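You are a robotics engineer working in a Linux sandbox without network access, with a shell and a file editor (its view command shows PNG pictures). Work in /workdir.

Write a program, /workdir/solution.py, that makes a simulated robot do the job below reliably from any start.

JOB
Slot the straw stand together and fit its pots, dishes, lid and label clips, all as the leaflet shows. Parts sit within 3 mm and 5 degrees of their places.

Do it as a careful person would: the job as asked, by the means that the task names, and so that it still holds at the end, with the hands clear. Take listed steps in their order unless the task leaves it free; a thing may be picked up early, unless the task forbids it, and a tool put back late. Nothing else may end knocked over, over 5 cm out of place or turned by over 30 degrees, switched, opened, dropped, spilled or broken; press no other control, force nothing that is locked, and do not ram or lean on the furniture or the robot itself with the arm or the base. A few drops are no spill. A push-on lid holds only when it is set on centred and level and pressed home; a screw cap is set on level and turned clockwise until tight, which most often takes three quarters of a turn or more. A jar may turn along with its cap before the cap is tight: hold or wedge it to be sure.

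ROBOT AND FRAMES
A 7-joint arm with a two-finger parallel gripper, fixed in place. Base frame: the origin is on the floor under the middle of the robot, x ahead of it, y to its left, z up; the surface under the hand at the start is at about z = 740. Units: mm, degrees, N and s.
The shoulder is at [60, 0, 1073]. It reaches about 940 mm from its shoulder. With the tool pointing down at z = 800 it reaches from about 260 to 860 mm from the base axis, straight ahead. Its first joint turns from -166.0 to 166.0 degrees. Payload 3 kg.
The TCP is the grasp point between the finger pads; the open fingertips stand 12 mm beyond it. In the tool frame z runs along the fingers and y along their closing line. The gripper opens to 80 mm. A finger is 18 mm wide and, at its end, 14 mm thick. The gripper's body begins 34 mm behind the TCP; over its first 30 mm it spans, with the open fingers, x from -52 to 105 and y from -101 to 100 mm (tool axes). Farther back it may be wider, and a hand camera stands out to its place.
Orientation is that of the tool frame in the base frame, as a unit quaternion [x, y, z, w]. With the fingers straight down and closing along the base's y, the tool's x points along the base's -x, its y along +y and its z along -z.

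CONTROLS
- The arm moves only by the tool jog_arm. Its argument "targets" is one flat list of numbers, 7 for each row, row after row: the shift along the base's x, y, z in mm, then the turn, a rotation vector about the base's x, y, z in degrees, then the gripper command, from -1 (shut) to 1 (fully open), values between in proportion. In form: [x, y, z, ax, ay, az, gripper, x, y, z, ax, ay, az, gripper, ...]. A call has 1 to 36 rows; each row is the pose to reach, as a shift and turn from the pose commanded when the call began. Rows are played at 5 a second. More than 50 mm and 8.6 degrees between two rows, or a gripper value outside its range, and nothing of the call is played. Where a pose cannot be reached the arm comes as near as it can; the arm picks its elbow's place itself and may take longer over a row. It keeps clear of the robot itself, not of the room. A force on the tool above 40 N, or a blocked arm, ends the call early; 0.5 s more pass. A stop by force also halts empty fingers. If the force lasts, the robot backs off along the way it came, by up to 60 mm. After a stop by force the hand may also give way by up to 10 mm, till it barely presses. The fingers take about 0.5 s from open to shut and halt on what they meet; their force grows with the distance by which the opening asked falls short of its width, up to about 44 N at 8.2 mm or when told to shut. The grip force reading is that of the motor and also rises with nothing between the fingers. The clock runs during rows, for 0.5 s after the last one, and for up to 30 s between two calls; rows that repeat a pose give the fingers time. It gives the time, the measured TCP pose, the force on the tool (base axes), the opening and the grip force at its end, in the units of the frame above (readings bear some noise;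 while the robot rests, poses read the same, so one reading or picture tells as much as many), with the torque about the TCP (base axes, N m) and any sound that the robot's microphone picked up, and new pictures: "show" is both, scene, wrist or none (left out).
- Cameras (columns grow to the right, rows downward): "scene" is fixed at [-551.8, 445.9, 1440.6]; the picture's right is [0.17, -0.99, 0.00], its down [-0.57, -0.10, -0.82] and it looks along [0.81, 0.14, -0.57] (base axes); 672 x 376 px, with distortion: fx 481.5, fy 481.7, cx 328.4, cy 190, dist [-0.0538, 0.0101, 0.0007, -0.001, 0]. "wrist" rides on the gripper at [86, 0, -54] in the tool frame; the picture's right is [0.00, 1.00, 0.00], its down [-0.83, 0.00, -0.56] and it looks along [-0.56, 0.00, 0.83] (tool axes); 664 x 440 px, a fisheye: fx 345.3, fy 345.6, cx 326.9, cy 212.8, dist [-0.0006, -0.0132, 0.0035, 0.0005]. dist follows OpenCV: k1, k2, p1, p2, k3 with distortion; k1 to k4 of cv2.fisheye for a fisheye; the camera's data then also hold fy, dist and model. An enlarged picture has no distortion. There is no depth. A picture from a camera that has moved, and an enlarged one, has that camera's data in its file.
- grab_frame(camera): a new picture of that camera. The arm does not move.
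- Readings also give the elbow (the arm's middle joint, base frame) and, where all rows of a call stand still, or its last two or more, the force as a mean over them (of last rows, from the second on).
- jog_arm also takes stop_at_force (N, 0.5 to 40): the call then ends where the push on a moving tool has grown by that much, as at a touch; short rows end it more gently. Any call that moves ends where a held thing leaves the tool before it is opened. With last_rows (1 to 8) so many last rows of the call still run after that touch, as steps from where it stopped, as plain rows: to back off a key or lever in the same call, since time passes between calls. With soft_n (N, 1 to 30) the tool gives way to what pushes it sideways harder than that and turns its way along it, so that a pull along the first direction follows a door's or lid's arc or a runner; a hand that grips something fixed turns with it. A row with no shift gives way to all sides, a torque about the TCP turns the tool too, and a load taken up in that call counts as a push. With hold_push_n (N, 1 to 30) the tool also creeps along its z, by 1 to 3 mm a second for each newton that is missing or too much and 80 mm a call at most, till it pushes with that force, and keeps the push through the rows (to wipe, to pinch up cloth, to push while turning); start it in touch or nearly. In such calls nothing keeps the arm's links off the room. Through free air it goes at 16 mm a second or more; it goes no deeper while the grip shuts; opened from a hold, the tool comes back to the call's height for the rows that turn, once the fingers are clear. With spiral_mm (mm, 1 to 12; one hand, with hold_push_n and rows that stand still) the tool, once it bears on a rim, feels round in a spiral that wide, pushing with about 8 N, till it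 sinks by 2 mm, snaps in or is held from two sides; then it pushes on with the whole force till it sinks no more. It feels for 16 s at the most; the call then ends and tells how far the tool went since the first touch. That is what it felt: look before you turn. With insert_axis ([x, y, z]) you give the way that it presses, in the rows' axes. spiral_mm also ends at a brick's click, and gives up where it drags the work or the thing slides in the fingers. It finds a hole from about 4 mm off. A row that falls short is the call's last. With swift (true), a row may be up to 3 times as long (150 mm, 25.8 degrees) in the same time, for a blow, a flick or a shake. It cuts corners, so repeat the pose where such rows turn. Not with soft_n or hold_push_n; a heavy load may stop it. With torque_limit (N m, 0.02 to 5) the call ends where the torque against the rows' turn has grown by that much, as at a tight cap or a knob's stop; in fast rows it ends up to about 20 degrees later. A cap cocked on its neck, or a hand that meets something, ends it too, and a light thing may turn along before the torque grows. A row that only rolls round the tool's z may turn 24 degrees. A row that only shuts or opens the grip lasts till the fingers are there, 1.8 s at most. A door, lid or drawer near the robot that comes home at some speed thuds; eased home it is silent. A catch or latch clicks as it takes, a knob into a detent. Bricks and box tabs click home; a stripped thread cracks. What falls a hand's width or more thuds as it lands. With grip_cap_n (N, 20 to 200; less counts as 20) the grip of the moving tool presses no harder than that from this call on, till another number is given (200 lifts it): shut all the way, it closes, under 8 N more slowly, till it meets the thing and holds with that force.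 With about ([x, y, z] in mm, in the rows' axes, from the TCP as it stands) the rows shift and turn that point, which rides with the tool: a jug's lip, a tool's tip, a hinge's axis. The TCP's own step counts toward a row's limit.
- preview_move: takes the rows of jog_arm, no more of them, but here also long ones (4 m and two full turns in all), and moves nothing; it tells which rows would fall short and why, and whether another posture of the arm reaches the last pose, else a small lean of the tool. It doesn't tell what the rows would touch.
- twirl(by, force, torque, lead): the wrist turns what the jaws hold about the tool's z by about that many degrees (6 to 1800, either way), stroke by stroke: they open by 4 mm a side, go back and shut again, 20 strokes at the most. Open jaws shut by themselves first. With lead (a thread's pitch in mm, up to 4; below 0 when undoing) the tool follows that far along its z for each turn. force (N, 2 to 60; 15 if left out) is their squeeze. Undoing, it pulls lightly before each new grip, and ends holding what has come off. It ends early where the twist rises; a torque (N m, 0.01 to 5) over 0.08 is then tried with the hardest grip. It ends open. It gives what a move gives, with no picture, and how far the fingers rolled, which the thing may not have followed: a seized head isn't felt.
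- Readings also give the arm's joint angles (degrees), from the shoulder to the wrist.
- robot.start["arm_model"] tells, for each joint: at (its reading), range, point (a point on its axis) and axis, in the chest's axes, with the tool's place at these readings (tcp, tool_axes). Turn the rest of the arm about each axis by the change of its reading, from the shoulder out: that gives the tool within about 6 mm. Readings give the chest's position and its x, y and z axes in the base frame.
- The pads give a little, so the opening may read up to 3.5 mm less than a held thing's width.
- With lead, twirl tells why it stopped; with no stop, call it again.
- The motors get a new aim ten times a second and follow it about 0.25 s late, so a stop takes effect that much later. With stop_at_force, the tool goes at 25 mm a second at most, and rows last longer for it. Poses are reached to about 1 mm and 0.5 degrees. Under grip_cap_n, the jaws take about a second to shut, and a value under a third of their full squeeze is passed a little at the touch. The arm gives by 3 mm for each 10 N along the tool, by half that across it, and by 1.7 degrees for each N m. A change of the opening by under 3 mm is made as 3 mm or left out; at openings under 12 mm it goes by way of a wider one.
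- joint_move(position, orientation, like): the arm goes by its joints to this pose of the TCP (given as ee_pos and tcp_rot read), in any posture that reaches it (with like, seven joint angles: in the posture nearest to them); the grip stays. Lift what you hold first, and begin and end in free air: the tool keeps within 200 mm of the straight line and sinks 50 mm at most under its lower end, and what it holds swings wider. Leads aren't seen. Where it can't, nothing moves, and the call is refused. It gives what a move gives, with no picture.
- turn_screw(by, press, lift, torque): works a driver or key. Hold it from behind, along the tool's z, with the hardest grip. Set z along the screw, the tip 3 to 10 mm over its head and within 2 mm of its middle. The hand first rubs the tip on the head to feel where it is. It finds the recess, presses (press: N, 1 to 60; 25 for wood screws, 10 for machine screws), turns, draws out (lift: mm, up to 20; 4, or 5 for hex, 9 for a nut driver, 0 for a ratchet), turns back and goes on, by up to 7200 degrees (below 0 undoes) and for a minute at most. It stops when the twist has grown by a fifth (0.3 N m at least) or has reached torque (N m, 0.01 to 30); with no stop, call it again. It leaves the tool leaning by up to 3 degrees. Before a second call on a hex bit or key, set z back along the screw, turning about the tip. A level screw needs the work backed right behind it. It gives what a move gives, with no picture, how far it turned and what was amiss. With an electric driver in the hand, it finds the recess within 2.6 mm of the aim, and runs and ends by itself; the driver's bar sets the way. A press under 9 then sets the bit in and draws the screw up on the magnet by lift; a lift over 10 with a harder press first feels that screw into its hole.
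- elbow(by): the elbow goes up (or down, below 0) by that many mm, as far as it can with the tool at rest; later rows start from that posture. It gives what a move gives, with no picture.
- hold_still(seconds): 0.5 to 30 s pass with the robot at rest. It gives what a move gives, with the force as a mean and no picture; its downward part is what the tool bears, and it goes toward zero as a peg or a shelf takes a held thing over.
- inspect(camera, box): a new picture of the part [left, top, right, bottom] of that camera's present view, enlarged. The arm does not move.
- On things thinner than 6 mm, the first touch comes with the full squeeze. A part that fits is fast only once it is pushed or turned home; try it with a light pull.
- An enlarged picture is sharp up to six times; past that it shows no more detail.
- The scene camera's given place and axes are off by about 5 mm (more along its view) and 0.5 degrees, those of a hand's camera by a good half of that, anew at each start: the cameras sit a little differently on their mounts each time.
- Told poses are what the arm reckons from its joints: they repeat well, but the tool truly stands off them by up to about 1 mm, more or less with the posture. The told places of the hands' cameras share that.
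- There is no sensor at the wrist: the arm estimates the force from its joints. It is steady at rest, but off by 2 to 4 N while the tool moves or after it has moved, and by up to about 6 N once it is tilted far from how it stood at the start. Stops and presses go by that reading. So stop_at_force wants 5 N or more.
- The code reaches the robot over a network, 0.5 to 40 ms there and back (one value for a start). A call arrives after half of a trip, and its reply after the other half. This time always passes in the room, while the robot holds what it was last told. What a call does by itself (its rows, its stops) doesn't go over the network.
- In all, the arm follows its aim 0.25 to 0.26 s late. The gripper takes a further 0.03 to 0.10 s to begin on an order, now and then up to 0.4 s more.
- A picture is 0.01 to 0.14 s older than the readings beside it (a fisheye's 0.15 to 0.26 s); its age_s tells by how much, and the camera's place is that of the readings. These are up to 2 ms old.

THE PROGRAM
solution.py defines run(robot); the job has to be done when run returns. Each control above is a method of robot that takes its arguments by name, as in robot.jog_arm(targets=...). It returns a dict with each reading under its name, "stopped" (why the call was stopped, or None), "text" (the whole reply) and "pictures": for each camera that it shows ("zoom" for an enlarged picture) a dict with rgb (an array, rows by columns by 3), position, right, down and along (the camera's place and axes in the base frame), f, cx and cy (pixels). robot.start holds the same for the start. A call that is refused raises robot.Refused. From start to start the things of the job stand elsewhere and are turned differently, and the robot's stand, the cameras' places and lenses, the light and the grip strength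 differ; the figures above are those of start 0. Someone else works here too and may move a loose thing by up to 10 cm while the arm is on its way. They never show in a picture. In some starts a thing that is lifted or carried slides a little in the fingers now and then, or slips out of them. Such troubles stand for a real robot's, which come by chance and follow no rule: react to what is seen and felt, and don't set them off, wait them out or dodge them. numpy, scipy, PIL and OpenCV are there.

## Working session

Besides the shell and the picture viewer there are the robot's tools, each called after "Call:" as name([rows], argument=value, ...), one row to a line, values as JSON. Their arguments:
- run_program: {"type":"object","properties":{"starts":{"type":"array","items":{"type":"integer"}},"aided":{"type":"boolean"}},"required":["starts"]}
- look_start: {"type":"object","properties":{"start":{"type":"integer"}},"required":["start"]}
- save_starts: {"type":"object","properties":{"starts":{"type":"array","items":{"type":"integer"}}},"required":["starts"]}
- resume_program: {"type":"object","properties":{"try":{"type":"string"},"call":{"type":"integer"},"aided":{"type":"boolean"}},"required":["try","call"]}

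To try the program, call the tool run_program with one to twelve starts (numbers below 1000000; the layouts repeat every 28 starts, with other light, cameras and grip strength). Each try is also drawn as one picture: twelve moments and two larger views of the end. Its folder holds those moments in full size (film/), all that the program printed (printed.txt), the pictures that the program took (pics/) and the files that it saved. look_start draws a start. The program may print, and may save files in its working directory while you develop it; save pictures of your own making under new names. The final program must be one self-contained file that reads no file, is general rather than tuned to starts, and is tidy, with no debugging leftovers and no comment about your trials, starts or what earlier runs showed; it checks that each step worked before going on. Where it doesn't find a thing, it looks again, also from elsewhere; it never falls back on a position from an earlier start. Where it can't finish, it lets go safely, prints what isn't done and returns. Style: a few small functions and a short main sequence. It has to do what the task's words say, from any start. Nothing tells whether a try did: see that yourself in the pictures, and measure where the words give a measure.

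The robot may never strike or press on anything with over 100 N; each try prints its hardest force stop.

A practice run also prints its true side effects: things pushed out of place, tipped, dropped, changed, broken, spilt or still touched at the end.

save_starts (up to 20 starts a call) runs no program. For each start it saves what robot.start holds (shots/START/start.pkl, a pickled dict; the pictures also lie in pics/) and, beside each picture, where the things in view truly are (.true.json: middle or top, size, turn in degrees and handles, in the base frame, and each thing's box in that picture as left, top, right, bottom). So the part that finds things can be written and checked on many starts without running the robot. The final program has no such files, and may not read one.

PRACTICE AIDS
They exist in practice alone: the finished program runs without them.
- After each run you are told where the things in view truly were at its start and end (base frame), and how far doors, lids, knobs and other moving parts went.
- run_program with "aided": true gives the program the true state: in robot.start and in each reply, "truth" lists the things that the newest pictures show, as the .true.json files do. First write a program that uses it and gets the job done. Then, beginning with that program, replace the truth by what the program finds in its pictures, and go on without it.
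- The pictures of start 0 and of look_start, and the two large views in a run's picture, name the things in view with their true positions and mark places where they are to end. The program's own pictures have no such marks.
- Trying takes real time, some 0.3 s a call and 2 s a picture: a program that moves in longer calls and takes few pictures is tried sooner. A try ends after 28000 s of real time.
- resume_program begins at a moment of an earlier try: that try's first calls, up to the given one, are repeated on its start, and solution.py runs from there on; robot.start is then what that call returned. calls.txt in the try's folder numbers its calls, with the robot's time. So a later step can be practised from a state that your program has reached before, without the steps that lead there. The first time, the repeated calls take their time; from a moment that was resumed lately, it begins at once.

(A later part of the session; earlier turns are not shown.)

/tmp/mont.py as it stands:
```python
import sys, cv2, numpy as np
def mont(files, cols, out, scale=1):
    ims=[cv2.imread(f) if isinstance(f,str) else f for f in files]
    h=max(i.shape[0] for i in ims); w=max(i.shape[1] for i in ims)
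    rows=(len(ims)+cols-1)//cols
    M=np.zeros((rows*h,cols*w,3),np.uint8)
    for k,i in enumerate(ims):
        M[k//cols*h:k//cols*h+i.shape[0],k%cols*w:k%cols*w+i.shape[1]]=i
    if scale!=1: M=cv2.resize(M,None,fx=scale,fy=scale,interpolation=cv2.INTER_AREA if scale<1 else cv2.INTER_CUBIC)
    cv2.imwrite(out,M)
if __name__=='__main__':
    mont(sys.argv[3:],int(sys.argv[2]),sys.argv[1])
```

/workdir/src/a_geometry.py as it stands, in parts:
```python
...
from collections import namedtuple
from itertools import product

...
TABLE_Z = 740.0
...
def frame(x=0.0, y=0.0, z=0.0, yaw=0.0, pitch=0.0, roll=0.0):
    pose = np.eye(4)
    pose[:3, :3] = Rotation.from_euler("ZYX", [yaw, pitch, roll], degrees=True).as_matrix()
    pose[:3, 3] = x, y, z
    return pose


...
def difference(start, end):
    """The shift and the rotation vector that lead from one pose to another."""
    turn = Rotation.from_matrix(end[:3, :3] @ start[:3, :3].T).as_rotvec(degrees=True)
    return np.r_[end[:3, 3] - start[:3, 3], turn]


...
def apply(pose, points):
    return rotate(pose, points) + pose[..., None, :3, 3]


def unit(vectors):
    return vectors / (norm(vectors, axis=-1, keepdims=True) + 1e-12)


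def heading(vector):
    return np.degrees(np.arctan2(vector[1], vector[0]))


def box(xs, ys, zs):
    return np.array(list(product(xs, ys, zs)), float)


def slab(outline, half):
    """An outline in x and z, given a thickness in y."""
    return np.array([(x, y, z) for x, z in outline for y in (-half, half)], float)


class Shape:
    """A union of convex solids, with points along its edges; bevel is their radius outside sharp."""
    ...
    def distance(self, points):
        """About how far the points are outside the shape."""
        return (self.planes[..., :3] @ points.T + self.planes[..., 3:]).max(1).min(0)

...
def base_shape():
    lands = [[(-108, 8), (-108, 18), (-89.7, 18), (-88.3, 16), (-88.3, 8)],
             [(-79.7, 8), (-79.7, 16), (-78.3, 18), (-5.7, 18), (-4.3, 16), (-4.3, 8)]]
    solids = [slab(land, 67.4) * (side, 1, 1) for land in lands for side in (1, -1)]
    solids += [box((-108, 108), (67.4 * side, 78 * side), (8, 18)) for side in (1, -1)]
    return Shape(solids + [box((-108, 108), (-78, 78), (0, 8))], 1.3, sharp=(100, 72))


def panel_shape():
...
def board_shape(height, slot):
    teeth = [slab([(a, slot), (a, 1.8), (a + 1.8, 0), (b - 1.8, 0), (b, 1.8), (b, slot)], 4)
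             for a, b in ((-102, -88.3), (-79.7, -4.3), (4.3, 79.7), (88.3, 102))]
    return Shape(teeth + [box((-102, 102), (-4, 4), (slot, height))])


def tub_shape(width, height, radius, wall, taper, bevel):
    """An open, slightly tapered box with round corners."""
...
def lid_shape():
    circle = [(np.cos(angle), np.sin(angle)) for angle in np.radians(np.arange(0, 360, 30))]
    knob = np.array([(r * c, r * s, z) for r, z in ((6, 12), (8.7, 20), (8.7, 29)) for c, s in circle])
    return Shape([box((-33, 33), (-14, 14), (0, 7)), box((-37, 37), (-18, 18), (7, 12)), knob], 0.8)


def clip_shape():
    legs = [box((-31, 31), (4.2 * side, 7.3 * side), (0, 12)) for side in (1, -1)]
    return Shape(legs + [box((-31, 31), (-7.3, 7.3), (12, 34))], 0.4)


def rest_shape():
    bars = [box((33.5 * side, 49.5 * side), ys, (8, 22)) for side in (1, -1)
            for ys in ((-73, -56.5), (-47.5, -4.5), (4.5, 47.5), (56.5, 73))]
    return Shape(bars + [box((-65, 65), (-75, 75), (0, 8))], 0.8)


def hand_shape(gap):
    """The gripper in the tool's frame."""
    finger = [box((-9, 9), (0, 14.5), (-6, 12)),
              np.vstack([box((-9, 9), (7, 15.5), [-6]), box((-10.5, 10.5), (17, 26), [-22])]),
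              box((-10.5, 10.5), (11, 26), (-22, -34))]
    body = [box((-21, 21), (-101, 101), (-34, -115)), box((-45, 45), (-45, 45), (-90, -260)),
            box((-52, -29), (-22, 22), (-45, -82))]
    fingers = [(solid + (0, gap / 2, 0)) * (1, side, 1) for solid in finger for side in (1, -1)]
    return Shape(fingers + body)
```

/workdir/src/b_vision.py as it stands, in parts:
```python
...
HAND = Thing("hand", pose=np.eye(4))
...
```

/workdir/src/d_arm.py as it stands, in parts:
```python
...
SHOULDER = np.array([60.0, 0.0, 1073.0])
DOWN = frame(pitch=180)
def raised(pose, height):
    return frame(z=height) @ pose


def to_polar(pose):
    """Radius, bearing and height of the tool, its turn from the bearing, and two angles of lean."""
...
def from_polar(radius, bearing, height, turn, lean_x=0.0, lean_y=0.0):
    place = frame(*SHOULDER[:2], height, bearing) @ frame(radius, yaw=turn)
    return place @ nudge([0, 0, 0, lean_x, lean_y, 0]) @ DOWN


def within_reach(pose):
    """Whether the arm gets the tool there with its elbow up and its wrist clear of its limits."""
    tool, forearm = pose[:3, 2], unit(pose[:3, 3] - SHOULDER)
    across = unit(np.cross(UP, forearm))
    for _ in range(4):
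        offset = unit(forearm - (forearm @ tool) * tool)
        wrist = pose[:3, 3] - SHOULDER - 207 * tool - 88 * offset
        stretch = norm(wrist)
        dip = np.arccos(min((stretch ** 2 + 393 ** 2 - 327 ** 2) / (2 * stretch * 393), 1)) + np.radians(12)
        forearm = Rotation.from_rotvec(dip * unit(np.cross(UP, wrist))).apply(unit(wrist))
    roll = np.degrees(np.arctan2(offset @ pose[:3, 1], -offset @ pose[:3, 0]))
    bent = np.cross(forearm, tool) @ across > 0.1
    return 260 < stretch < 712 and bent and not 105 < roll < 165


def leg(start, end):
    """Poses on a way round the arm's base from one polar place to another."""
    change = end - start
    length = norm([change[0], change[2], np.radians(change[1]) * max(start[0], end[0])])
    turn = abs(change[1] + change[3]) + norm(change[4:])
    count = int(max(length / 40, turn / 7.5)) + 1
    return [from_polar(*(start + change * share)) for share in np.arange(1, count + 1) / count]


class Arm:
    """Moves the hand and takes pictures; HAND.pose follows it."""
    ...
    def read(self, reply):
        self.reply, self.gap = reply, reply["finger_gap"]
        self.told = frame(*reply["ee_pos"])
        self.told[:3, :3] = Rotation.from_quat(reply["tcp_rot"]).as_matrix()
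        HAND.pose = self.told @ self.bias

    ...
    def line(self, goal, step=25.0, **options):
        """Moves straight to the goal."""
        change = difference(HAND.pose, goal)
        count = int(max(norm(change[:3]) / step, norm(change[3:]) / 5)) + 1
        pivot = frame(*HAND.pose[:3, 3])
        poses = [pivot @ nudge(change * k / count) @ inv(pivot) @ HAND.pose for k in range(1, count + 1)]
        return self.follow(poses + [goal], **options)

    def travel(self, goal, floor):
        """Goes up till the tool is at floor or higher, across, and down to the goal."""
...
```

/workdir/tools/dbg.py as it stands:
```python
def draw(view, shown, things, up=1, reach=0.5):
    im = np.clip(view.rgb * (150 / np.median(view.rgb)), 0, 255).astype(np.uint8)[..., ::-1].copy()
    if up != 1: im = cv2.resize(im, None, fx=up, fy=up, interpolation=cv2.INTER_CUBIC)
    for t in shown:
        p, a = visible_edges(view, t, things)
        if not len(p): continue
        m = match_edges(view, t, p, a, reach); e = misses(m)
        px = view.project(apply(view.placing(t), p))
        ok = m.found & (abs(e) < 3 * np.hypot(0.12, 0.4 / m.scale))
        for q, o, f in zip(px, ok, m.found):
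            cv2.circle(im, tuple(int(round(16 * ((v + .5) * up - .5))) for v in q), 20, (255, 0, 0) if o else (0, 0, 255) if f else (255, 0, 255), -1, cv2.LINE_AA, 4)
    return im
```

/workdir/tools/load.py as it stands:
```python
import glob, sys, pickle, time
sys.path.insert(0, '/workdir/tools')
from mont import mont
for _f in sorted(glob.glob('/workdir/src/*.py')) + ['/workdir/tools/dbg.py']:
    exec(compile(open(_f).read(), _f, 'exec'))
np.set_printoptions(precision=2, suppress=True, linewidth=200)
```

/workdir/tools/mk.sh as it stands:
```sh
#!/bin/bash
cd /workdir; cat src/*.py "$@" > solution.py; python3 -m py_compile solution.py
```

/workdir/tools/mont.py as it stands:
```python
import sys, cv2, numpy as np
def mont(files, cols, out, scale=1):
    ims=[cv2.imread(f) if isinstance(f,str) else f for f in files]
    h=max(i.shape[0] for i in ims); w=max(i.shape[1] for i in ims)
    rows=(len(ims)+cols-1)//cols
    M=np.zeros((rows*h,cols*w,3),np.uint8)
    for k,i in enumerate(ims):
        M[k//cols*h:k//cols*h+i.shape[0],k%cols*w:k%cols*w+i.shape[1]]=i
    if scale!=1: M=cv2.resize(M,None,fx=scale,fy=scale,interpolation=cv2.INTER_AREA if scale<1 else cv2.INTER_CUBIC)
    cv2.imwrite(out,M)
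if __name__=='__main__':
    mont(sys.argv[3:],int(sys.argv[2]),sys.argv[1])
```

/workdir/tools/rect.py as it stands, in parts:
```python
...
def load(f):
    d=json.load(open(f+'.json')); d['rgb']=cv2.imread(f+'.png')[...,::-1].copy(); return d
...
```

View /workdir/pics/m1.png

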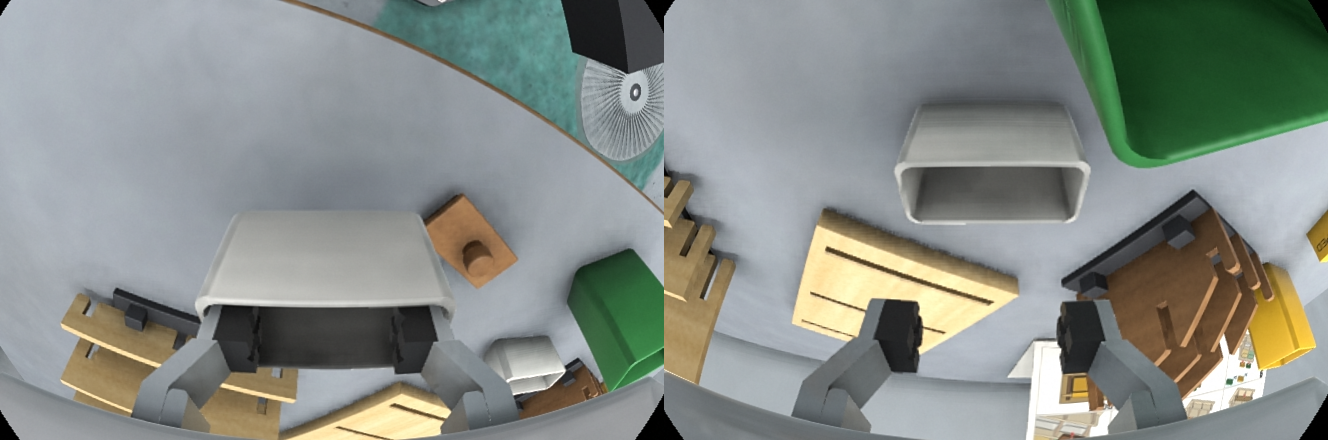

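```bash
cd /workdir && python3 - <<'EOF'
import re
s=open('src/d_arm.py').read()
a=s.index('def within_reach'); b=s.index('def leg(')
s=s[:a]+'''def within_reach(pose):
    """Whether the arm gets the tool there with its elbow up and its wrist clear of its limits."""
    tool, outward = pose[:3, 2], unit((pose[:3, 3] - SHOULDER) * (1, 1, 0))
    wrist = pose[:3, 3] - SHOULDER - 207 * tool - 88 * unit(outward - (outward @ tool) * tool)
    stretch = norm(wrist)
    forearm = np.arcsin(wrist[2] / stretch) - np.arccos(min((stretch ** 2 + 47500) / (786 * stretch), 1)) - 0.21
    bend = np.degrees(forearm - np.arctan2(tool[2], tool @ outward))
    return 250 < stretch < 712 and bend > -15 and -100 < to_polar(pose)[3] < 190


'''+s[b:]
open('src/d_arm.py','w').write(s)
s=open('src/a_geometry.py').read()
s=s.replace("from itertools import product","from functools import lru_cache\nfrom itertools import product")
s=s.replace('''def hand_shape(gap):
    """The gripper in the tool's frame."""''','''def leaflet_shape():
    return Shape([slab([(-96, 0), (34, 265), (96, 0)], 210)], spacing=6.0)


@lru_cache(maxsize=None)
def hand_shape(gap, with_camera=False):
    """The gripper in the tool's frame."""''')
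s=s.replace('''    fingers = [(solid''','''    camera = [box((72, 106), (-15, 15), (-48, -85)), box((20, 90), (-6, 6), (-68, -100))]
    fingers = [(solid''').replace("return Shape(fingers + body)","return Shape(fingers + body + camera * with_camera, spacing=4.0)")
open('src/a_geometry.py','w').write(s)
s=open('src/b_vision.py').read()
s=re.sub(r"CAMERA_BODY = .*\n","",s).replace("hand_shape(gap)","hand_shape(round(gap))")
open('src/b_vision.py','w').write(s)
EOF
cat > src/e_plan.py <<'EOF'


# ---------------------------------------------------------------- the parts and how to hold them

Grip = namedtuple("Grip", "cost pose width squeeze")  # the tool in the part's frame; squeeze < 0 spreads
Plan = namedtuple("Plan", "cost grip goal drop")      # the part is let go by drop above its goal


def grips(spots, closing, width, squeeze=12.0):
    """Grips at the spots (x, y, z, cost), from both sides and leaning about the closing line."""
    return [Grip(cost + (lean / 15) ** 2 / 2 + abs(lean) / 20, frame(x, y, z, closing + side, lean) @ DOWN, width, squeeze)
            for x, y, z, cost in spots for side in (0, 180) for lean in range(-40, 41, 10)]


def panel_grips():
    return grips([(18, 0, 73, 0), (24, 0, 79, 0.5), (36, 0, 84, 1.5), (-26, 0, 61, 4)], 0, 8)


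def board_grips(height):
    spots = [(x, 0, height - depth, abs(x) / 25 + cost) for x in (0, 20, -20, 40, -40, 60, -60, 85, -85)
             for depth, cost in ((8, 0), (3, 1), (0, 2))]
    return grips(spots, 0, 8)


def tub_grips(width, height, wall):
    sides = [(x, side * (width - wall) / 2, height - 5, 3 + abs(x) / 10) for side in (1, -1) for x in (0, 18, -18)]
    ends = [(side * (37 - wall / 2), 0, height - 5, 4) for side in (1, -1)]
    inside = [(0, 0, height + rise, cost) for rise, cost in ((-1, 0), (2, 0.5))]
    outside = [(x, 0, height - 10, 2 + abs(x) / 10) for x in (0, 18, -18)]
    return (grips(inside, 90, 45 - 2 * wall, -9) + grips(outside, 0, width)
            + grips(sides, 0, wall) + grips(ends, 90, wall))


def lid_grips():
    return [grip for closing in range(0, 180, 30) for grip in grips([(0, 0, 26, abs(closing - 90) / 60)], closing, 17.4)]


def clip_grips():
    return grips([(x, 0, 28, abs(x) / 8) for x in (0, 16, -16)], 0, 14.6)


class Part(Thing):
    """A part of the stand. Its seat is its place on the base, into which it slides by entry mm."""

    def __init__(self, name, shape, colour, ways, seat, entry, press=0.0):
        super().__init__(name, shape, colour)
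        self.grips, self.seat, self.entry, self.press = sorted(ways, key=lambda grip: grip.cost), seat, entry, press
        self.flips = [np.eye(4)] + [frame(yaw=180)] * (name != "panel")


def make_parts():
    """The parts in the leaflet's order. On the base, x is to the right and y to the back."""
    panel, pot, dish = panel_shape(), tub_shape(52, 100, 8, 2.4, 2, 1.0), tub_shape(36, 46, 6, 2.7, 2, 0.2)
    boards = (("tall", 120, 45.5, 54), ("medium", 66, 33.5, -8), ("low", 36, 18.5, -54))
    sides = (("green", -42), ("yellow", 42))
    return ([Part("panel", panel, "brown", panel_grips(), frame(x, 0, 8, 90), 10) for x in (0, -84, 84)]
            + [Part(f"{size} board", board_shape(height, slot), "wood", board_grips(height), frame(0, y, 18), top - 18)
               for (size, height, slot, y), top in zip(boards, (100, 76, 46))]
            + [Part(f"{colour} pot", pot, colour, tub_grips(52, 100, 2.4), frame(x, 23, 18), 120) for colour, x in sides]
            + [Part("dish", dish, "white", tub_grips(36, 46, 2.7), frame(x, -31, 18), 66) for _, x in sides]
            + [Part("lid", lid_shape(), "brown", lid_grips(), frame(-42, -31, 58), 26, press=20)]
            + [Part(f"{colour} clip", clip_shape(), colour, clip_grips(), frame(x, 54, 126), 12, press=30) for colour, x in sides])


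def opening_for(grip):
    return min(grip.width + grip.squeeze, 80)


def clearance(shape, pose, others):
    """How far a shape at this pose stays from the table and the other (shape, pose) pairs, up to 10 mm."""
    points = apply(pose, shape.edges[:, 0])
    least = min(points[:, 2].min() - TABLE_Z, 10)
    for other, place in others:
        local = apply(inv(place), points)
        near = ((local > other.corners.min(0) - 10) & (local < other.corners.max(0) + 10)).all(1)
        if near.any():
            back = apply(inv(pose) @ place, other.edges[:, 0])
            least = min(least, other.distance(local[near]).min(), shape.distance(back).min())
    return least


def hand_cost(part, grip, pose, others):
    """The cost of having the open hand round the part at this pose; infinite where it can't be."""
    tool = pose @ grip.pose
    if not (within_reach(tool) and within_reach(raised(tool, 1000 - tool[2, 3]))):
        return np.inf
    room = clearance(hand_shape(opening_for(grip), True), tool, [(part.shape, pose)] + others)
    return max(4.5 - room, 0) / 2 if room > 1.8 else np.inf


def plan_move(part, start, goals, others, drops=(0,)):
    """The best way to take the part from start to one of the goals in one grip, or None."""
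    best = Plan(np.inf, None, None, 0)
    for grip in part.grips:
        if grip.cost >= best.cost:
            break
        cost = grip.cost + hand_cost(part, grip, start, others)
        for drop, goal in product(drops, goals):
            if cost + drop / 5 < best.cost:
                total = cost + drop / 5 + hand_cost(part, grip, raised(goal, drop), others)
                if total < best.cost:
                    best = Plan(total, grip, goal, drop)
    return best if best.grip else None
EOF
cat > tools/layouts.py <<'EOF'
import json
NAMES={'cross panel':'panel','tall slotted board':'tall board','medium slotted board':'medium board','low slotted board':'low board','green straw pot':'green pot','yellow straw pot':'yellow pot','sugar dish':'dish','dish lid':'lid','green label clip':'green clip','yellow label clip':'yellow clip','stand base':'base','panel rest':'panel rest','board rest':'board rest','leaflet':'leaflet'}
def truth_poses(items):
    out={}
    seen=set()
    for t in items:
        if t['name'] not in NAMES: continue
        k=(t['name'],tuple(t['centre']))
        if k in seen: continue
        seen.add(k); n=NAMES[t['name']]
        out.setdefault(n,[]).append(frame(*t['centre'][:2],t['foot_top_z'][0],t['yaw']+(90 if n=='panel' else 0)))
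    if 'panel rest' not in out and len(out.get('panel',[]))==3: out['panel rest']=[frame(*np.mean([p[:2,3] for p in out['panel']],0),740,heading(out['panel'][0][:,0]))]
    if 'board rest' not in out and 'medium board' in out: out['board rest']=[frame(z=-8)@out['medium board'][0]]
    return out
def layout(s):
    items=[]
    for f in glob.glob(f'/workdir/shots/{s}/pics/*.true.json'):
        J=json.load(open(f)); items+=J if isinstance(J,list) else J.get('things',J)
    return truth_poses(items)
EOF
cat > tools/t6.py <<'EOF'
exec(open('tools/load.py').read()); exec(open('tools/layouts.py').read())
parts=make_parts(); BS=base_shape(); RS=rest_shape()
for s in map(int,sys.argv[1:]):
    T=layout(s)
    for flip in (0,180):
        t0=time.time()
        B=T['base'][0]@frame(yaw=flip); cnt={}; P={}
        for p in parts:
            k=cnt.get(p.name,0); cnt[p.name]=k+1
            if k<len(T.get(p.name,[])): P[p]=T[p.name][k]
        out=[]
        for p in parts:
            if p not in P: out.append('missing'); P[p]=B@p.seat; continue
            others=[(BS,B)]+[(RS,T[r][0]) for r in('panel rest','board rest')]+[(q.shape,P[q]) for q in P if q is not p]
            pl=plan_move(p,P[p],[B@p.seat@f for f in p.flips],others,(0,20,26) if p.name=='medium board' else (0,))
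            out.append('%4.1f%s'%(pl.cost,'d' if pl.drop else ' ') if pl else ' --- ' if any(hand_cost(p,g,P[p],others)<99 for g in p.grips) else ' XXX ')
            P[p]=B@p.seat
        print('%2d %3d'%(s,flip),'r%.0f front%4.0f'%(to_polar(B)[0],(heading(B[:,1])-to_polar(B)[1]+180)%360-180),' '.join(out),'%.0fs'%(time.time()-t0),flush=True)
EOF
export OMP_NUM_THREADS=1; python3 tools/t6.py 0 1 2 3 4 5 6 7 8 9 > /tmp/a & python3 tools/t6.py 10 11 12 13 14 15 16 17 18 19 > /tmp/b; wait; cat /tmp/a /tmp/b
```

```text
 0   0 r686 front-120  0.0   0.0   0.0   0.0   7.5d  4.4   0.3   0.3   4.1   4.1   ---   0.9   0.0  3s
 0 180 r686 front  60  0.0   0.0   0.0   0.0   7.5d  4.4   0.3   0.3   ---   4.1   2.5   0.9   0.0  3s
 1   0 r654 front   5  0.0   0.0   4.7   0.0   7.5d  4.4   0.3   ---   ---   4.1   2.5   0.0   0.0  3s
 1 180 r654 front-175  0.0   2.2   0.7   0.0   7.5d  4.3   0.3   ---   4.1   4.1   ---   0.0   0.0  3s
 2   0 r523 front  -3  0.0   0.0   0.0   0.0   7.5d  4.3   0.3   0.3   4.1   4.1   2.5   0.0   0.7  3s
 2 180 r523 front 177  0.0   0.0   0.0   0.0   7.5d  4.3   0.3   0.3   4.1   4.1   2.5   0.0   0.7  3s
 3   0 r676 front 102  0.0   0.0   0.0   0.0   7.5d  4.3   0.3   2.6   4.1   4.1   2.5   0.0   0.7  2s
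 3 180 r676 front -78  0.0   0.0   0.0   0.0   7.5d  4.3   0.3   0.3   4.1   4.1   2.5   0.0   0.0  2s
 4   0 r656 front -46  0.0   0.0   0.0   XXX   7.5d  4.3   0.3   0.3   4.1   4.1   2.5   0.0   0.0  2s
 4 180 r656 front 134  0.0   0.0   0.0   XXX   7.5d  4.3   0.3   1.4   4.1   4.1   2.5   0.0   0.0  2s
 5   0 r569 front  -9  0.0   0.0   2.2   0.0   7.5d  4.3   0.3   0.3   4.1   4.1   2.5   0.0   0.0  3s
 5 180 r569 front 171  0.0   1.2   0.0   0.0   7.5d  4.4   0.3   0.3   4.1   4.1   2.5   0.0   0.0  2s
 6   0 r608 front-166  0.0   0.0   0.0   0.7   7.4d  4.3   0.3   0.3   ---   4.1   ---   0.0   0.7  2s
 6 180 r608 front  14  0.0   0.0   0.0   0.7   7.4d  4.3   0.3   0.3   4.1   4.1   2.5   0.0   0.7  2s
 7   0 r639 front-164  0.0   0.0   0.0   0.0   7.4d  4.3   0.3   0.3   4.2   XXX   ---   0.0   0.0  2s
 7 180 r639 front  16  0.0   0.0   0.0   0.0   7.4d  4.3   0.3   0.3   4.1   XXX   2.5   0.0   0.0  2s
 8   0 r666 front 115  0.0   0.0   0.0   0.0   7.5d  4.3   0.3   0.3   ---   4.1   2.5   0.0   0.0  2s
 8 180 r666 front -65  0.0   0.0   0.0   0.0   7.5d  4.3   0.3   0.3   4.1   4.1   2.5   0.0   0.0  2s
 9   0 r783 front  12  0.7   0.7   0.7   ---   7.5d  4.3   1.4   1.4   4.1   4.1   2.5   ---   ---  2s
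 9 180 r783 front-168  0.0   0.5   0.0   1.5   8.6d  ---   0.3   0.3   ---   ---   ---   0.0   0.0  2s
10   0 r672 front  12  0.0   0.0   0.0   0.0   7.5d  4.4   0.3   0.3   4.1   ---   XXX   0.0   0.0  3s
10 180 r672 front-168  0.0   0.8   0.0   0.0   7.5d  4.3   0.3   0.3   ---   4.1   XXX   0.0   0.0  3s
11   0 r620 front  70  0.0   0.0   0.0   0.0   7.4d  4.3   0.3   0.3   4.1   4.1   2.5   0.0   0.0  3s
11 180 r620 front-110  0.0   0.0   ---   0.0   7.4d  4.3   0.3   0.3   4.1   4.1   ---   0.0   0.0  3s
12   0 r623 front 126  0.0   0.0   0.0   0.0   7.5d  4.4   2.2   0.3   4.1   4.1   2.5   0.0   0.0  2s
12 180 r623 front -54  0.0   0.0   0.0   0.0   7.5d  4.4   0.3   0.3   4.1   4.1   2.5   0.0   0.0  2s
13   0 r655 front -90  0.0   0.0   0.0   0.0   7.5d  4.4   0.3   0.3   4.1   4.1   2.5   0.0   0.0  3s
13 180 r655 front  90  0.0   0.0   0.0   0.0   7.5d  4.4   0.3   0.3   4.1   4.1   2.5   0.0   0.0  3s
14   0 r694 front   8  0.0   0.0   0.0   0.0   7.5d  4.4   0.3   1.4   4.1   4.1   2.5   0.0   0.0  2s
14 180 r694 front-172  0.0   4.0   0.0   0.0   7.5d  4.3   0.3   1.4   ---   ---   ---   0.0   0.0  3s
15   0 r610 front -19  0.0   0.0   0.0   0.0   7.5d  4.3   1.4   2.6   ---   ---   2.5   XXX   0.0  2s
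15 180 r610 front 161  0.0   0.0   0.0   0.0   7.5d  4.3   1.4   2.6   ---   ---   2.5   1.2   0.0  2s
16   0 r621 front  77  0.0   0.0   0.0   0.0   7.5d  4.3   0.3   0.3   4.1   4.1   2.5   0.0   0.0  3s
16 180 r621 front-103  0.0   0.0   0.0   0.0   7.5d  4.3   0.3   0.3   4.1   4.1   ---   0.0   0.0  3s
17   0 r687 front 130  0.0   0.0   0.0   0.0   7.5d  4.4   0.3   4.7   4.1   ---   2.5   0.0   0.7  2s
17 180 r687 front -50  0.0   0.0   0.0   0.0   7.5d  4.4   0.3   4.7   4.1   ---   2.5   0.0   0.7  2s
18   0 r630 front  26  0.0   0.0   0.0   0.7   7.5d  4.3   0.3   0.3   4.1   4.1   2.5   0.0   0.0  3s
18 180 r630 front-154  0.0   0.0   0.0   0.7   7.5d  4.3   0.3   0.3   4.1   4.1   ---   0.0   0.0  3s
19   0 r612 front -16  0.0   0.0   0.0   0.0   7.5d  4.3   0.3   0.3   ---   4.1   2.5   5.0   0.0  2s
19 180 r612 front 164  0.0   0.0   0.0   0.0   7.5d  4.3   0.3   0.3   ---   4.1   2.5   5.0   0.0  2s
```

```bash
cd /workdir && cat > tools/t7.py <<'EOF'
exec(open('tools/load.py').read()); exec(open('tools/layouts.py').read())
parts=make_parts(); BS=base_shape(); RS=rest_shape()
def stretch(pose):
    tool, outward = pose[:3, 2], unit((pose[:3, 3] - SHOULDER) * (1, 1, 0))
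    return norm(pose[:3, 3] - SHOULDER - 207 * tool - 88 * unit(outward - (outward @ tool) * tool))
byname={p.name:p for p in parts}
for s,n,k in ((4,'tall board',0),(7,'dish',1),(10,'lid',0),(15,'green clip',0),(9,'tall board',0)):
    T=layout(s); p=byname[n]; P=T[n][k]
    print(s,n,to_polar(P@DOWN))
    others=[(byname[m].shape,Q) for m in T if m in byname for Q in T[m] if Q is not P]
    rows=[(stretch(P@g.pose),stretch(raised(P@g.pose,1000-(P@g.pose)[2,3])),to_polar(P@g.pose)[3],to_polar(g.pose)[5],*g.pose[:3,3],g.width,clearance(hand_shape(opening_for(g),True),P@g.pose,[(p.shape,P)]),clearance(hand_shape(opening_for(g),True),P@g.pose,others)) for g in p.grips]
    rows=[r for r in rows if r[-2]>1.8]
    print(np.array(sorted(rows)[:7]))
# dish clearance by lean
p=byname['dish']; B=frame(600,0,740)
for lean in (0,-10,-15,-20,-25,-30):
  for z in (45,48):
    G=B@frame(42,-31,18)@frame(0,0,z,90,lean)@DOWN
    print(lean,z,[ (q.name,round(clearance(hand_shape(gap,True),G,[(q.shape,B@q.seat)]),1)) for gap in (31,42) for q in parts[:10] if clearance(hand_shape(gap,True),G,[(q.shape,B@q.seat)])<5 and not(gap==42 and q.name=='dish')])
EOF
python3 tools/t7.py
```

```text
4 tall board [804.48  21.21 748.   -82.21   0.    -0.  ]
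[[709.23 721.12 -88.27 -10.   -85.     0.   120.     8.     6.    10.  ]
 [709.23 721.12  91.73  10.   -85.     0.   120.     8.     6.    10.  ]
 [709.25 721.12 -88.27 -10.   -85.     0.   117.     8.     6.    10.  ]
 [709.25 721.12  91.73  10.   -85.     0.   117.     8.     6.    10.  ]
 [709.25 721.05 -86.48 -10.   -60.     0.   120.     8.     6.    10.  ]
 [709.25 721.05  93.52  10.   -60.     0.   120.     8.     6.    10.  ]
 [709.27 721.05 -86.48 -10.   -60.     0.   117.     8.     6.    10.  ]]
7 dish [894.1  28.6 740.  -62.6   0.   -0. ]
[[741.55 737.15  25.33 -20.   -35.65   0.    41.     2.7    2.16  10.  ]
 [741.55 737.15 205.33  20.   -35.65   0.    41.     2.7    2.16  10.  ]
 [754.62 748.53 -63.15 -30.   -18.   -16.65  41.     2.7    2.    10.  ]
 [754.62 748.53 116.85  30.   -18.   -16.65  41.     2.7    2.    10.  ]
 [756.19 742.99 -62.1  -40.     0.   -16.65  41.     2.7    1.82   9.63]
 [756.19 742.99 117.9   40.     0.   -16.65  41.     2.7    1.82  10.  ]
 [757.   753.96  27.4  -20.     0.     0.    48.    39.6    2.47  10.  ]]
10 lid [793.92  41.78 740.   -65.78   0.    -0.  ]
[[ 712.97  718.52 -125.78    0.      0.      0.     26.     17.4     2.    -16.9 ]
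 [ 712.97  718.52  -95.78    0.      0.      0.     26.     17.4     2.     10.  ]
 [ 712.97  718.52  -65.78    0.      0.      0.     26.     17.4     2.     10.  ]
 [ 712.97  718.52  -35.78    0.      0.      0.     26.     17.4     2.    -14.74]
 [ 712.97  718.52   -5.78    0.      0.      0.     26.     17.4     2.     10.  ]
 [ 712.97  718.52   24.22    0.      0.      0.     26.     17.4     2.     10.  ]
 [ 712.97  718.52   54.22   -0.      0.      0.     26.     17.4     2.    -16.9 ]]
15 green clip [785.09  51.1  740.   -84.1    0.     0.  ]
[[701.08 705.57 -85.26 -10.   -16.     0.    28.    14.6    6.    10.  ]
 [701.08 705.57  94.74  10.   -16.     0.    28.    14.6    6.     4.78]
 [701.87 706.26 -84.1  -10.     0.     0.    28.    14.6    6.    10.  ]
 [701.87 706.26  95.9   10.     0.     0.    28.    14.6    6.    -8.16]
 [702.43 703.48 -85.26 -20.   -16.     0.    28.    14.6    6.    10.  ]
 [702.43 703.48  94.74  20.   -16.     0.    28.    14.6    6.    10.  ]
 [702.48 708.4  -85.26   0.   -16.     0.    28.    14.6    6.    10.  ]]
9 tall board [820.12 -29.75 748.   -40.25  -0.    -0.  ]
[[594.09 590.69 -44.41 -40.   -85.     0.   120.     8.     6.    10.  ]
 [594.09 590.69 135.59  40.   -85.     0.   120.     8.     6.    10.  ]
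 [594.51 590.69 -44.41 -40.   -85.     0.   117.     8.     6.    10.  ]
 [594.51 590.69 135.59  40.   -85.     0.   117.     8.     6.    10.  ]
 [595.24 590.69 -44.41 -40.   -85.     0.   112.     8.     6.    10.  ]
 [595.24 590.69 135.59  40.   -85.     0.   112.     8.     6.    10.  ]
 [606.64 609.05 -44.41 -30.   -85.     0.   120.     8.     6.    10.  ]]
0 45 [('panel', np.float64(1.3)), ('panel', np.float64(1.3)), ('yellow pot', np.float64(-1.4)), ('dish', np.float64(3.7)), ('panel', np.float64(-2.0)), ('panel', np.float64(-2.0)), ('yellow pot', np.float64(-1.4))]
0 48 [('panel', np.float64(1.8)), ('panel', np.float64(1.8)), ('yellow pot', np.float64(-1.4)), ('dish', np.float64(3.9)), ('panel', np.float64(-0.5)), ('panel', np.float64(-0.5)), ('yellow pot', np.float64(-1.4))]
-10 45 [('panel', np.float64(2.3)), ('panel', np.float64(2.3)), ('yellow pot', np.float64(-4.3)), ('dish', np.float64(3.7)), ('panel', np.float64(-0.7)), ('panel', np.float64(-0.7)), ('yellow pot', np.float64(-4.3))]
-10 48 [('panel', np.float64(3.9)), ('panel', np.float64(3.9)), ('yellow pot', np.float64(-1.3)), ('dish', np.float64(3.8)), ('panel', np.float64(0.3)), ('panel', np.float64(0.3)), ('yellow pot', np.float64(-1.3))]
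-15 45 [('panel', np.float64(3.0)), ('panel', np.float64(3.0)), ('yellow pot', np.float64(-0.9)), ('dish', np.float64(3.1)), ('panel', np.float64(-0.1)), ('panel', np.float64(-0.1)), ('yellow pot', np.float64(-0.9))]
-15 48 [('panel', np.float64(3.9)), ('panel', np.float64(3.9)), ('yellow pot', np.float64(2.0)), ('dish', np.float64(3.2)), ('panel', np.float64(0.5)), ('panel', np.float64(0.5)), ('yellow pot', np.float64(2.0))]
-20 45 [('panel', np.float64(3.9)), ('panel', np.float64(3.9)), ('yellow pot', np.float64(2.9)), ('dish', np.float64(2.3)), ('panel', np.float64(0.2)), ('panel', np.float64(0.2)), ('yellow pot', np.float64(2.9))]
-20 48 [('panel', np.float64(4.3)), ('panel', np.float64(4.3)), ('yellow pot', np.float64(4.8)), ('dish', np.float64(2.5)), ('panel', np.float64(1.2)), ('panel', np.float64(1.2)), ('yellow pot', np.float64(4.8))]
-25 45 [('panel', np.float64(3.9)), ('panel', np.float64(3.9)), ('dish', np.float64(1.7)), ('panel', np.float64(0.5)), ('panel', np.float64(0.5))]
-25 48 [('dish', np.float64(1.8)), ('panel', np.float64(1.6)), ('panel', np.float64(1.6))]
-30 45 [('panel', np.float64(4.2)), ('panel', np.float64(4.2)), ('dish', np.float64(1.2)), ('panel', np.float64(1.0)), ('panel', np.float64(1.0))]
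-30 48 [('dish', np.float64(1.3)), ('panel', np.float64(2.1)), ('panel', np.float64(2.1))]
```

```bash
cd /workdir && cat > tools/x2.py <<'EOF'
def stretch(pose):
    tool, outward = pose[:3, 2], unit((pose[:3, 3] - SHOULDER) * (1, 1, 0))
    return norm(pose[:3, 3] - SHOULDER - 207 * tool - 88 * unit(outward - (outward @ tool) * tool))
def run(robot):
    arm = Arm(robot)
    for z, turn, lx, ly in ((950, 0, 0, 0), (950, 180, 0, 45), (950, 150, 0, 45), (950, 90, 0, 35)):
        arm.travel(from_polar(700, 28, z, turn, lx, ly), 950)
        r = 700
        for s in (700, 710, 714, 717, 720, 724):
            while stretch(from_polar(r, 28, z, turn, lx, ly)) < s: r += 0.25
            G = from_polar(r, 28, z, turn, lx, ly)
            st = arm.line(G)
            print(turn, ly, s, r, st, difference(G, HAND.pose).round(1), arm.reply['joint angles'], arm.reply['contact_force'], arm.reply['time_s'])
        arm.line(from_polar(700, 28, z, turn, lx, ly))
    print(arm.reply['text'])
    print(robot.preview_move(targets=[300,0,0,0,0,0,1]))
EOF
tools/mk.sh tools/x2.py
```

```text
(no output)
```

Call:
run_program(starts=[7], aided=true)

```text
start 7: the program ran to its end; ended at 56 s after 34 calls; force stops 0; side effects: none; picture: runs/009_start7/film.png
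truly, at the start (base frame, mm): stand base middle [598.0, 344.0, 749.0], turned 139.0 degrees; cross panel middle [389.0, 537.0, 798.0], turned -42.0 degrees; low slotted board middle [744.0, 96.0, 766.0], turned -52.0 degrees; cross panel middle [427.0, 502.0, 798.0], turned -42.0 degrees; medium slotted board middle [785.0, 129.0, 781.0], turned -52.0 degrees; cross panel middle [466.0, 467.0, 798.0], turned -42.0 degrees; tall slotted board middle [825.0, 161.0, 808.0], turned -52.0 degrees; green straw pot middle [266.0, 471.0, 790.0], turned -87.0 degrees; sugar dish middle [451.0, 252.0, 763.0], turned -137.0 degrees; green label clip middle [574.0, 568.0, 757.0], turned -29.0 degrees; yellow straw pot middle [453.0, 653.0, 790.0], turned -139.0 degrees; sugar dish middle [845.0, 428.0, 763.0], turned -34.0 degrees; yellow label clip middle [387.0, 352.0, 757.0], turned -11.0 degrees; dish lid middle [568.0, 186.0, 754.0], turned 144.0 degrees; panel rest middle [427.0, 502.0, 751.0], turned 48.0 degrees
truly, at the end (base frame, mm): stand base middle [598.0, 344.0, 749.0], turned 139.0 degrees; cross panel middle [389.0, 537.0, 798.0], turned -42.0 degrees; low slotted board middle [744.0, 96.0, 766.0], turned -52.0 degrees; cross panel middle [427.0, 502.0, 798.0], turned -42.0 degrees; medium slotted board middle [785.0, 129.0, 781.0], turned -52.0 degrees; cross panel middle [466.0, 467.0, 798.0], turned -42.0 degrees; tall slotted board middle [825.0, 161.0, 808.0], turned -52.0 degrees; green straw pot middle [266.0, 471.0, 790.0], turned -87.0 degrees; sugar dish middle [451.0, 252.0, 763.0], turned -137.0 degrees; green label clip middle [574.0, 568.0, 757.0], turned -29.0 degrees; sugar dish middle [845.0, 428.0, 763.0], turned -34.0 degrees; yellow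 label clip middle [387.0, 352.0, 757.0], turned -11.0 degrees; dish lid middle [568.0, 186.0, 754.0], turned 144.0 degrees; board rest middle [785.0, 129.0, 751.0], turned -52.0 degrees; panel rest middle [427.0, 502.0, 751.0], turned 48.0 degrees
the last pose from here)', 'would fall short': 'row 1 (row 1: the arm is stretched; short by 184.0 mm and 0.0 degrees; no clear posture reaches the last pose from here)', 'truth': [{'name': 'stand base', 'centre': [598.0, 344.0, 749.0], 'size': [216.0, 156.0, 18.0], 'yaw': 139.0, 'tilt': 0, 'foot_top_z': [740.0, 758.0]}, {'name': 'cross panel', 'centre': [389.0, 537.0, 798.0], 'size': [8.0, 134.0, 100.0], 'yaw': -42.0, 'tilt': 0, 'foot_top_z': [748.0, 848.0]}, {'name': 'low slotted board', 'centre': [744.0, 96.0, 766.0], 'size': [204.0, 8.0, 36.0], 'yaw': -52.0, 'tilt': 0, 'foot_top_z': [748.0, 784.0]}, {'name': 'cross panel', 'centre': [427.0, 502.0, 798.0], 'size': [8.0, 134.0, 100.0], 'yaw': -42.0, 'tilt': 0, 'foot_top_z': [748.0, 848.0]}, {'name': 'medium slotted board', 'centre': [785.0, 129.0, 781.0], 'size': [204.0, 8.0, 66.0], 'yaw': -52.0, 'tilt': 0, 'foot_top_z': [748.0, 814.0]}, {'name': 'cross panel', 'centre': [466.0, 467.0, 798.0], 'size': [8.0, 134.0, 100.0], 'yaw': -42.0, 'tilt': 0, 'foot_top_z': [748.0, 848.0]}, {'name': 'tall slotted board', 'centre': [825.0, 161.0, 808.0], 'size': [204.0, 8.0, 120.0], 'yaw': -52.0, 'tilt': 0, 'foot_top_z': [748.0, 868.0]}, {'name': 'green straw pot', 'centre': [266.0, 471.0, 790.0], 'size': [74.0, 52.0, 100.0], 'yaw': -87.0, 'tilt': 0, 'foot_top_z': [740.0, 840.0]}, {'name': 'sugar dish', 'centre': [451.0, 252.0, 763.0], 'size': [74.0, 36.0, 46.0], 'yaw': -137.0, 'tilt': 0, 'foot_top_z': [740.0, 786.0]}, {'name': 'green label clip', 'centre': [574.0, 568.0, 757.0], 'size': [62.0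, 15.0, 34.0], 'yaw': -29.0, 'tilt': 0, 'foot_top_z': [740.0, 774.0]}, {'name': 'yellow straw pot', 'centre': [453.0, 653.0, 790.0], 'size': [74.0, 52.0, 100.0], 'yaw': -139.0, 'tilt': 0, 'foot_top_z': [740.0, 840.0]}, {'name': 'sugar dish', 'centre': [845.0, 428.0, 763.0], 'size': [74.0, 36.0, 46.0], 'yaw': -34.0, 'tilt': 0, 'foot_top_z': [740.0, 786.0]}, {'name': 'yellow label clip', 'centre': [387.0, 352.0, 757.0], 'size': [62.0, 15.0, 34.0], 'yaw': -11.0, 'tilt': 0, 'foot_top_z': [740.0, 774.0]}, {'name': 'dish lid', 'centre': [568.0, 186.0, 754.0], 'size': [74.0, 36.0, 29.0], 'yaw': 144.0, 'tilt': 0, 'foot_top_z': [740.0, 769.0]}, {'name': 'board rest', 'centre': [785.0, 129.0, 751.0], 'size': [130.0, 150.0, 22.0], 'yaw': -52.0, 'tilt': 0, 'foot_top_z': [740.0, 762.0]}, {'name': 'panel rest', 'centre': [427.0, 502.0, 751.0], 'size': [130.0, 150.0, 22.0], 'yaw': 48.0, 'tilt': 0, 'foot_top_z': [740.0, 762.0]}], 'pictures': {}}
```

```bash
cd /workdir && cat runs/009_start7/printed.txt | cut -c1-600
```

```text
0 0 700 783.0 None [-0.1  0.3 -0.5 -0.1  0.   0.3] [27.0, 54.2, 1.9, 52.9, -1.8, 73.1, 0.4] [0.1, -1.0, 0.7] 4.7
0 0 710 793.25 None [ 0.1 -0.5 -0.1 -0.1  0.   0.3] [27.1, 58.9, 1.9, 44.5, -1.8, 76.8, 0.3] [-0.9, -1.6, 0.4] 5.6
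0 0 714 797.25 None [-0.1  0.4  0.5 -0.1  0.  -0.3] [27.3, 61.7, 1.8, 39.3, -1.7, 79.2, 0.8] [0.1, -0.1, -0.3] 6.5
0 0 717 800.25 None [-0.4 -0.4 -0.2 -0.1  0.  -0.3] [27.3, 63.7, 1.8, 35.8, -1.7, 80.6, 0.7] [0.4, -1.6, -0.1] 7.5
0 0 720 803.25 None [-0.1 -0.3  0.2  0.1 -0.3  0.3] [27.5, 68.9, 1.5, 26.4, -1.5, 84.5, 0.0] [1.1, -1.3, 0.2] 8.6
0 0 724 807.25 None [-3.7 -2.2  0.5  0.1 -0.3  0.3] [27.5, 68.8, 1.5, 26.4, -1.5, 84.5, 0.0] [1.0, -1.5, 0.3] 9.3
180 45 700 907.75 None [ 0.1 -0.   0.1  0.1  0.3 -0.1] [16.6, 66.3, 20.3, 51.6, -32.7, 20.7, -164.1] [1.3, 0.0, 0.9] 22.6
180 45 710 917.75 None [ 0.4  0.1  0.3 -0.1 -0.1 -0.1] [18.1, 70.9, 21.3, 43.2, -31.6, 23.9, -167.0] [1.2, 0.7, 1.4] 23.6
180 45 714 921.75 None [-0.9 -0.7 -0.2 -0.1 -0.1  0.1] [18.6, 72.5, 21.6, 40.4, -31.1, 25.0, -168.0] [0.1, 0.1, 1.5] 24.5
180 45 717 924.75 None [-0.   0.4  0.5 -0.  -0.   0.1] [20.0, 76.1, 22.4, 33.4, -29.8, 28.1, -170.5] [1.6, 0.9, 1.4] 25.4
180 45 720 927.75 None [-0.6 -0.6 -0.2  0.1  0.   0.1] [23.6, 79.7, 15.7, 25.6, -19.2, 30.5, -175.4] [1.5, 0.6, 0.7] 26.5
180 45 724 931.75 None [-4.  -2.7 -0.2  0.1  0.   0.1] [23.6, 79.6, 15.7, 25.7, -19.2, 30.5, -175.4] [1.6, 0.6, 0.8] 27.2
150 45 700 894.25 None [ 0.3 -0.1 -0.3 -0.2  0.1 -0.3] [24.8, 63.5, 10.5, 49.7, -53.9, 36.8, -115.7] [1.5, -0.2, -0.5] 36.5
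150 45 710 904.25 None [-0.2  0.2  0.3 -0.1  0.  -0.1] [25.5, 68.1, 11.4, 41.8, -52.1, 39.3, -119.3] [2.8, 0.2, 0.0] 37.4
150 45 714 908.25 None [0.7 0.  0.4 0.2 0.3 0.3] [25.7, 71.1, 12.4, 36.7, -50.6, 40.5, -122.3] [1.2, 0.8, -0.2] 38.3
150 45 717 911.25 None [-0.9 -0.3 -1.2 -0.1  0.  -0.1] [26.5, 73.1, 12.1, 33.3, -50.3, 41.8, -122.8] [0.7, 1.1, -0.3] 39.3
150 45 720 914.25 None [-0.8 -0.3  0.8  0.2 -0.1 -0.1] [30.4, 77.3, 1.2, 25.5, -35.8, 42.5, -128.3] [2.4, 0.4, -0.5] 40.3
150 45 724 918.25 None [-3.7 -3.2  0.8  0.2 -0.1 -0.1] [30.4, 77.2, 0.9, 25.6, -35.6, 42.4, -128.3] [1.8, 0.6, 0.2] 41.0
90 35 700 776.5 None [ 0.1 -0.4 -0.1  0.1  0.   0.2] [35.9, 56.4, 0.2, 52.3, -35.4, 79.1, -72.8] [1.9, -1.6, -0.1] 49.6
90 35 710 786.5 None [0.3 0.6 0.2 0.1 0.  0.2] [36.1, 61.4, -0.1, 43.5, -34.9, 82.2, -74.9] [0.9, -1.3, -0.5] 50.6
90 35 714 790.75 None [-0.2 -0.3 -0.8 -0.2 -0.1 -0.3] [36.5, 64.7, -0.5, 38.0, -34.7, 84.5, -75.7] [2.3, -1.8, 0.3] 51.5
90 35 717 793.75 None [-0.8 -0.6  0.4  0.2  0.1  0.1] [36.3, 66.0, -0.4, 35.5, -34.3, 85.2, -77.0] [1.2, -2.5, 0.5] 52.4
90 35 720 796.75 None [-1.2 -1.1 -0.4  0.1  0.2  0.2] [36.9, 71.8, -2.1, 25.2, -32.5, 88.8, -79.6] [1.9, -1.8, 1.2] 53.5
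90 35 724 800.75 None [-4.7 -2.8 -0.2  0.1  0.2  0.2] [36.9, 71.8, -2.1, 25.2, -32.5, 88.8, -79.6] [2.0, -1.7, 1.0] 54.2
time_s: 56.0
ee_pos: [678.5, 328.9, 949.9]
tcp_rot: [0.817, -0.491, 0.259, 0.155]
contact_force: [2.5, -1.5, -0.2]
moment: [0.16, 0.25, 0.14]
finger_gap: 80.1
grip_force: 0.0
joint angles: [28.3, 38.0, 10.4, 83.9, -43.9, 71.4, -61.7]
elbow: [281.0, 135.8, 1271.9]
joints allow a turn about the tool's z of: [190.0, -150.0]
chest position: [0.1, -0.0, 1072.9]
chest axes: [[1.0, 0.0, 0.0], [0.0, 1.0, 0.0], [0.0, 0.0, 1.0]]
{'stopped': None, 'text': 'would fall short: row 1 (row 1: the arm is stretched; short by 184.0 mm and 0.0 degrees; no clear posture reaches the last pose from here)', 'would fall short': 'row 1 (row 1: the arm is stretched; short by 184.0 mm and 0.0 degrees; no clear posture reaches the last pose from here)', 'truth': [{'name': 'stand base', 'centre': [598.0, 344.0, 749.0], 'size': [216.0, 156.0, 18.0], 'yaw': 139.0, 'tilt': 0, 'foot_top_z': [740.0, 758.0]}, {'name': 'cross panel', 'centre': [389.0, 537.0, 798.0], 'size': [8.0, 134.0, 100.0], 'yaw': -42.0, 'tilt': 0, 'foot_top_z': [748.0, 848
```

```bash
cd /workdir && cat > tools/t8.py <<'EOF'
exec(open('tools/load.py').read()); exec(open('tools/layouts.py').read())
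for s in range(20):
    T=layout(s); S=pickle.load(open(f'shots/{s}/start.pkl','rb'))
    h=np.array(S['ee_pos'])-SHOULDER; b=[to_polar(P)[1] for n in T for P in T[n]]
    sc=S['pictures']['scene']; o=np.array(sc['position']); a=np.array(sc['along']); hit=o+a*(740-o[2])/a[2]-SHOULDER
    X=np.array([P[:2,3] for n in T for P in T[n]]); c=X.mean(0); u,sv,vt=np.linalg.svd(X-c); q=(X-c)@vt.T
    print(s,'hand r%.0f b%.0f z%.0f'%(norm(h[:2]),heading(h),h[2]+1073),'base b%.0f'%to_polar(T['base'][0])[1],'range %.0f %.0f'%(min(b),max(b)),'scene hit r%.0f b%.0f'%(norm(hit[:2]),heading(hit)),'cam',o,'extent',np.ptp(q,axis=0).round(0))
EOF
python3 tools/t8.py; python3 -c "
import sys; sys.path.insert(0,'tools')
from mont import mont
mont([f'shots/{s}/pics/000_scene.png' for s in range(1,13)],3,'pics/m1.png',0.8)"
```

```text
0 hand r493 b39 z1063 base b55 range 32 97 scene hit r721 b59 cam [-551.8  445.9 1440.6] extent [653. 326.]
1 hand r351 b18 z1048 base b42 range 18 78 scene hit r831 b38 cam [-656.   431.9 1526.3] extent [719. 327.]
2 hand r401 b76 z1028 base b44 range 4 82 scene hit r586 b45 cam [ 579.8 -291.6 1529.2] extent [870. 405.]
3 hand r427 b17 z1058 base b40 range 4 83 scene hit r723 b44 cam [-149.3  660.3 1662.6] extent [799. 294.]
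4 hand r426 b12 z1074 base b44 range 7 79 scene hit r632 b47 cam [ 875.8 -221.1 1499.8] extent [752. 269.]
5 hand r394 b105 z994 base b52 range 7 98 scene hit r463 b56 cam [ 628.8  -91.8 1616.4] extent [769. 260.]
6 hand r524 b56 z1048 base b36 range 10 79 scene hit r624 b48 cam [ 883.7 -187.9 1524.1] extent [745. 287.]
7 hand r433 b31 z1041 base b33 range 8 66 scene hit r618 b37 cam [1035.6 -215.4 1484.3] extent [616. 401.]
8 hand r449 b35 z1067 base b39 range 15 80 scene hit r739 b45 cam [ -69.6  690.7 1648.3] extent [709. 236.]
9 hand r352 b15 z1060 base b-13 range -37 23 scene hit r613 b-10 cam [ 715.5 -699.  1671.5] extent [739. 235.]
10 hand r430 b82 z1001 base b32 range 4 69 scene hit r765 b33 cam [ -63.9  305.1 1704.3] extent [771. 339.]
11 hand r474 b32 z1006 base b26 range -5 71 scene hit r550 b38 cam [ 848.4 -437.7 1959.8] extent [810. 281.]
12 hand r498 b58 z1081 base b21 range -15 74 scene hit r537 b26 cam [ 887.8 -497.3 1417.8] extent [783. 349.]
13 hand r459 b30 z1007 base b29 range 3 66 scene hit r558 b40 cam [1094.3 -876.3 2022.4] extent [656. 275.]
14 hand r407 b67 z1080 base b42 range 17 80 scene hit r755 b43 cam [-247.   771.  1462.1] extent [810. 253.]
15 hand r500 b47 z1091 base b45 range 14 81 scene hit r718 b50 cam [-527.6  487.2 1742.4] extent [719. 322.]
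16 hand r526 b85 z988 base b48 range 4 91 scene hit r579 b48 cam [ 610.  -194.1 1590.9] extent [774. 293.]
17 hand r441 b45 z1082 base b-6 range -31 34 scene hit r560 b7 cam [ 341.6 -747.  2000.3] extent [700. 302.]
18 hand r489 b72 z1070 base b34 range 2 74 scene hit r624 b40 cam [1069.3 -466.5 2261. ] extent [719. 287.]
19 hand r434 b33 z1013 base b44 range 16 81 scene hit r771 b40 cam [-883.2  478.9 1845.9] extent [680. 396.]
```

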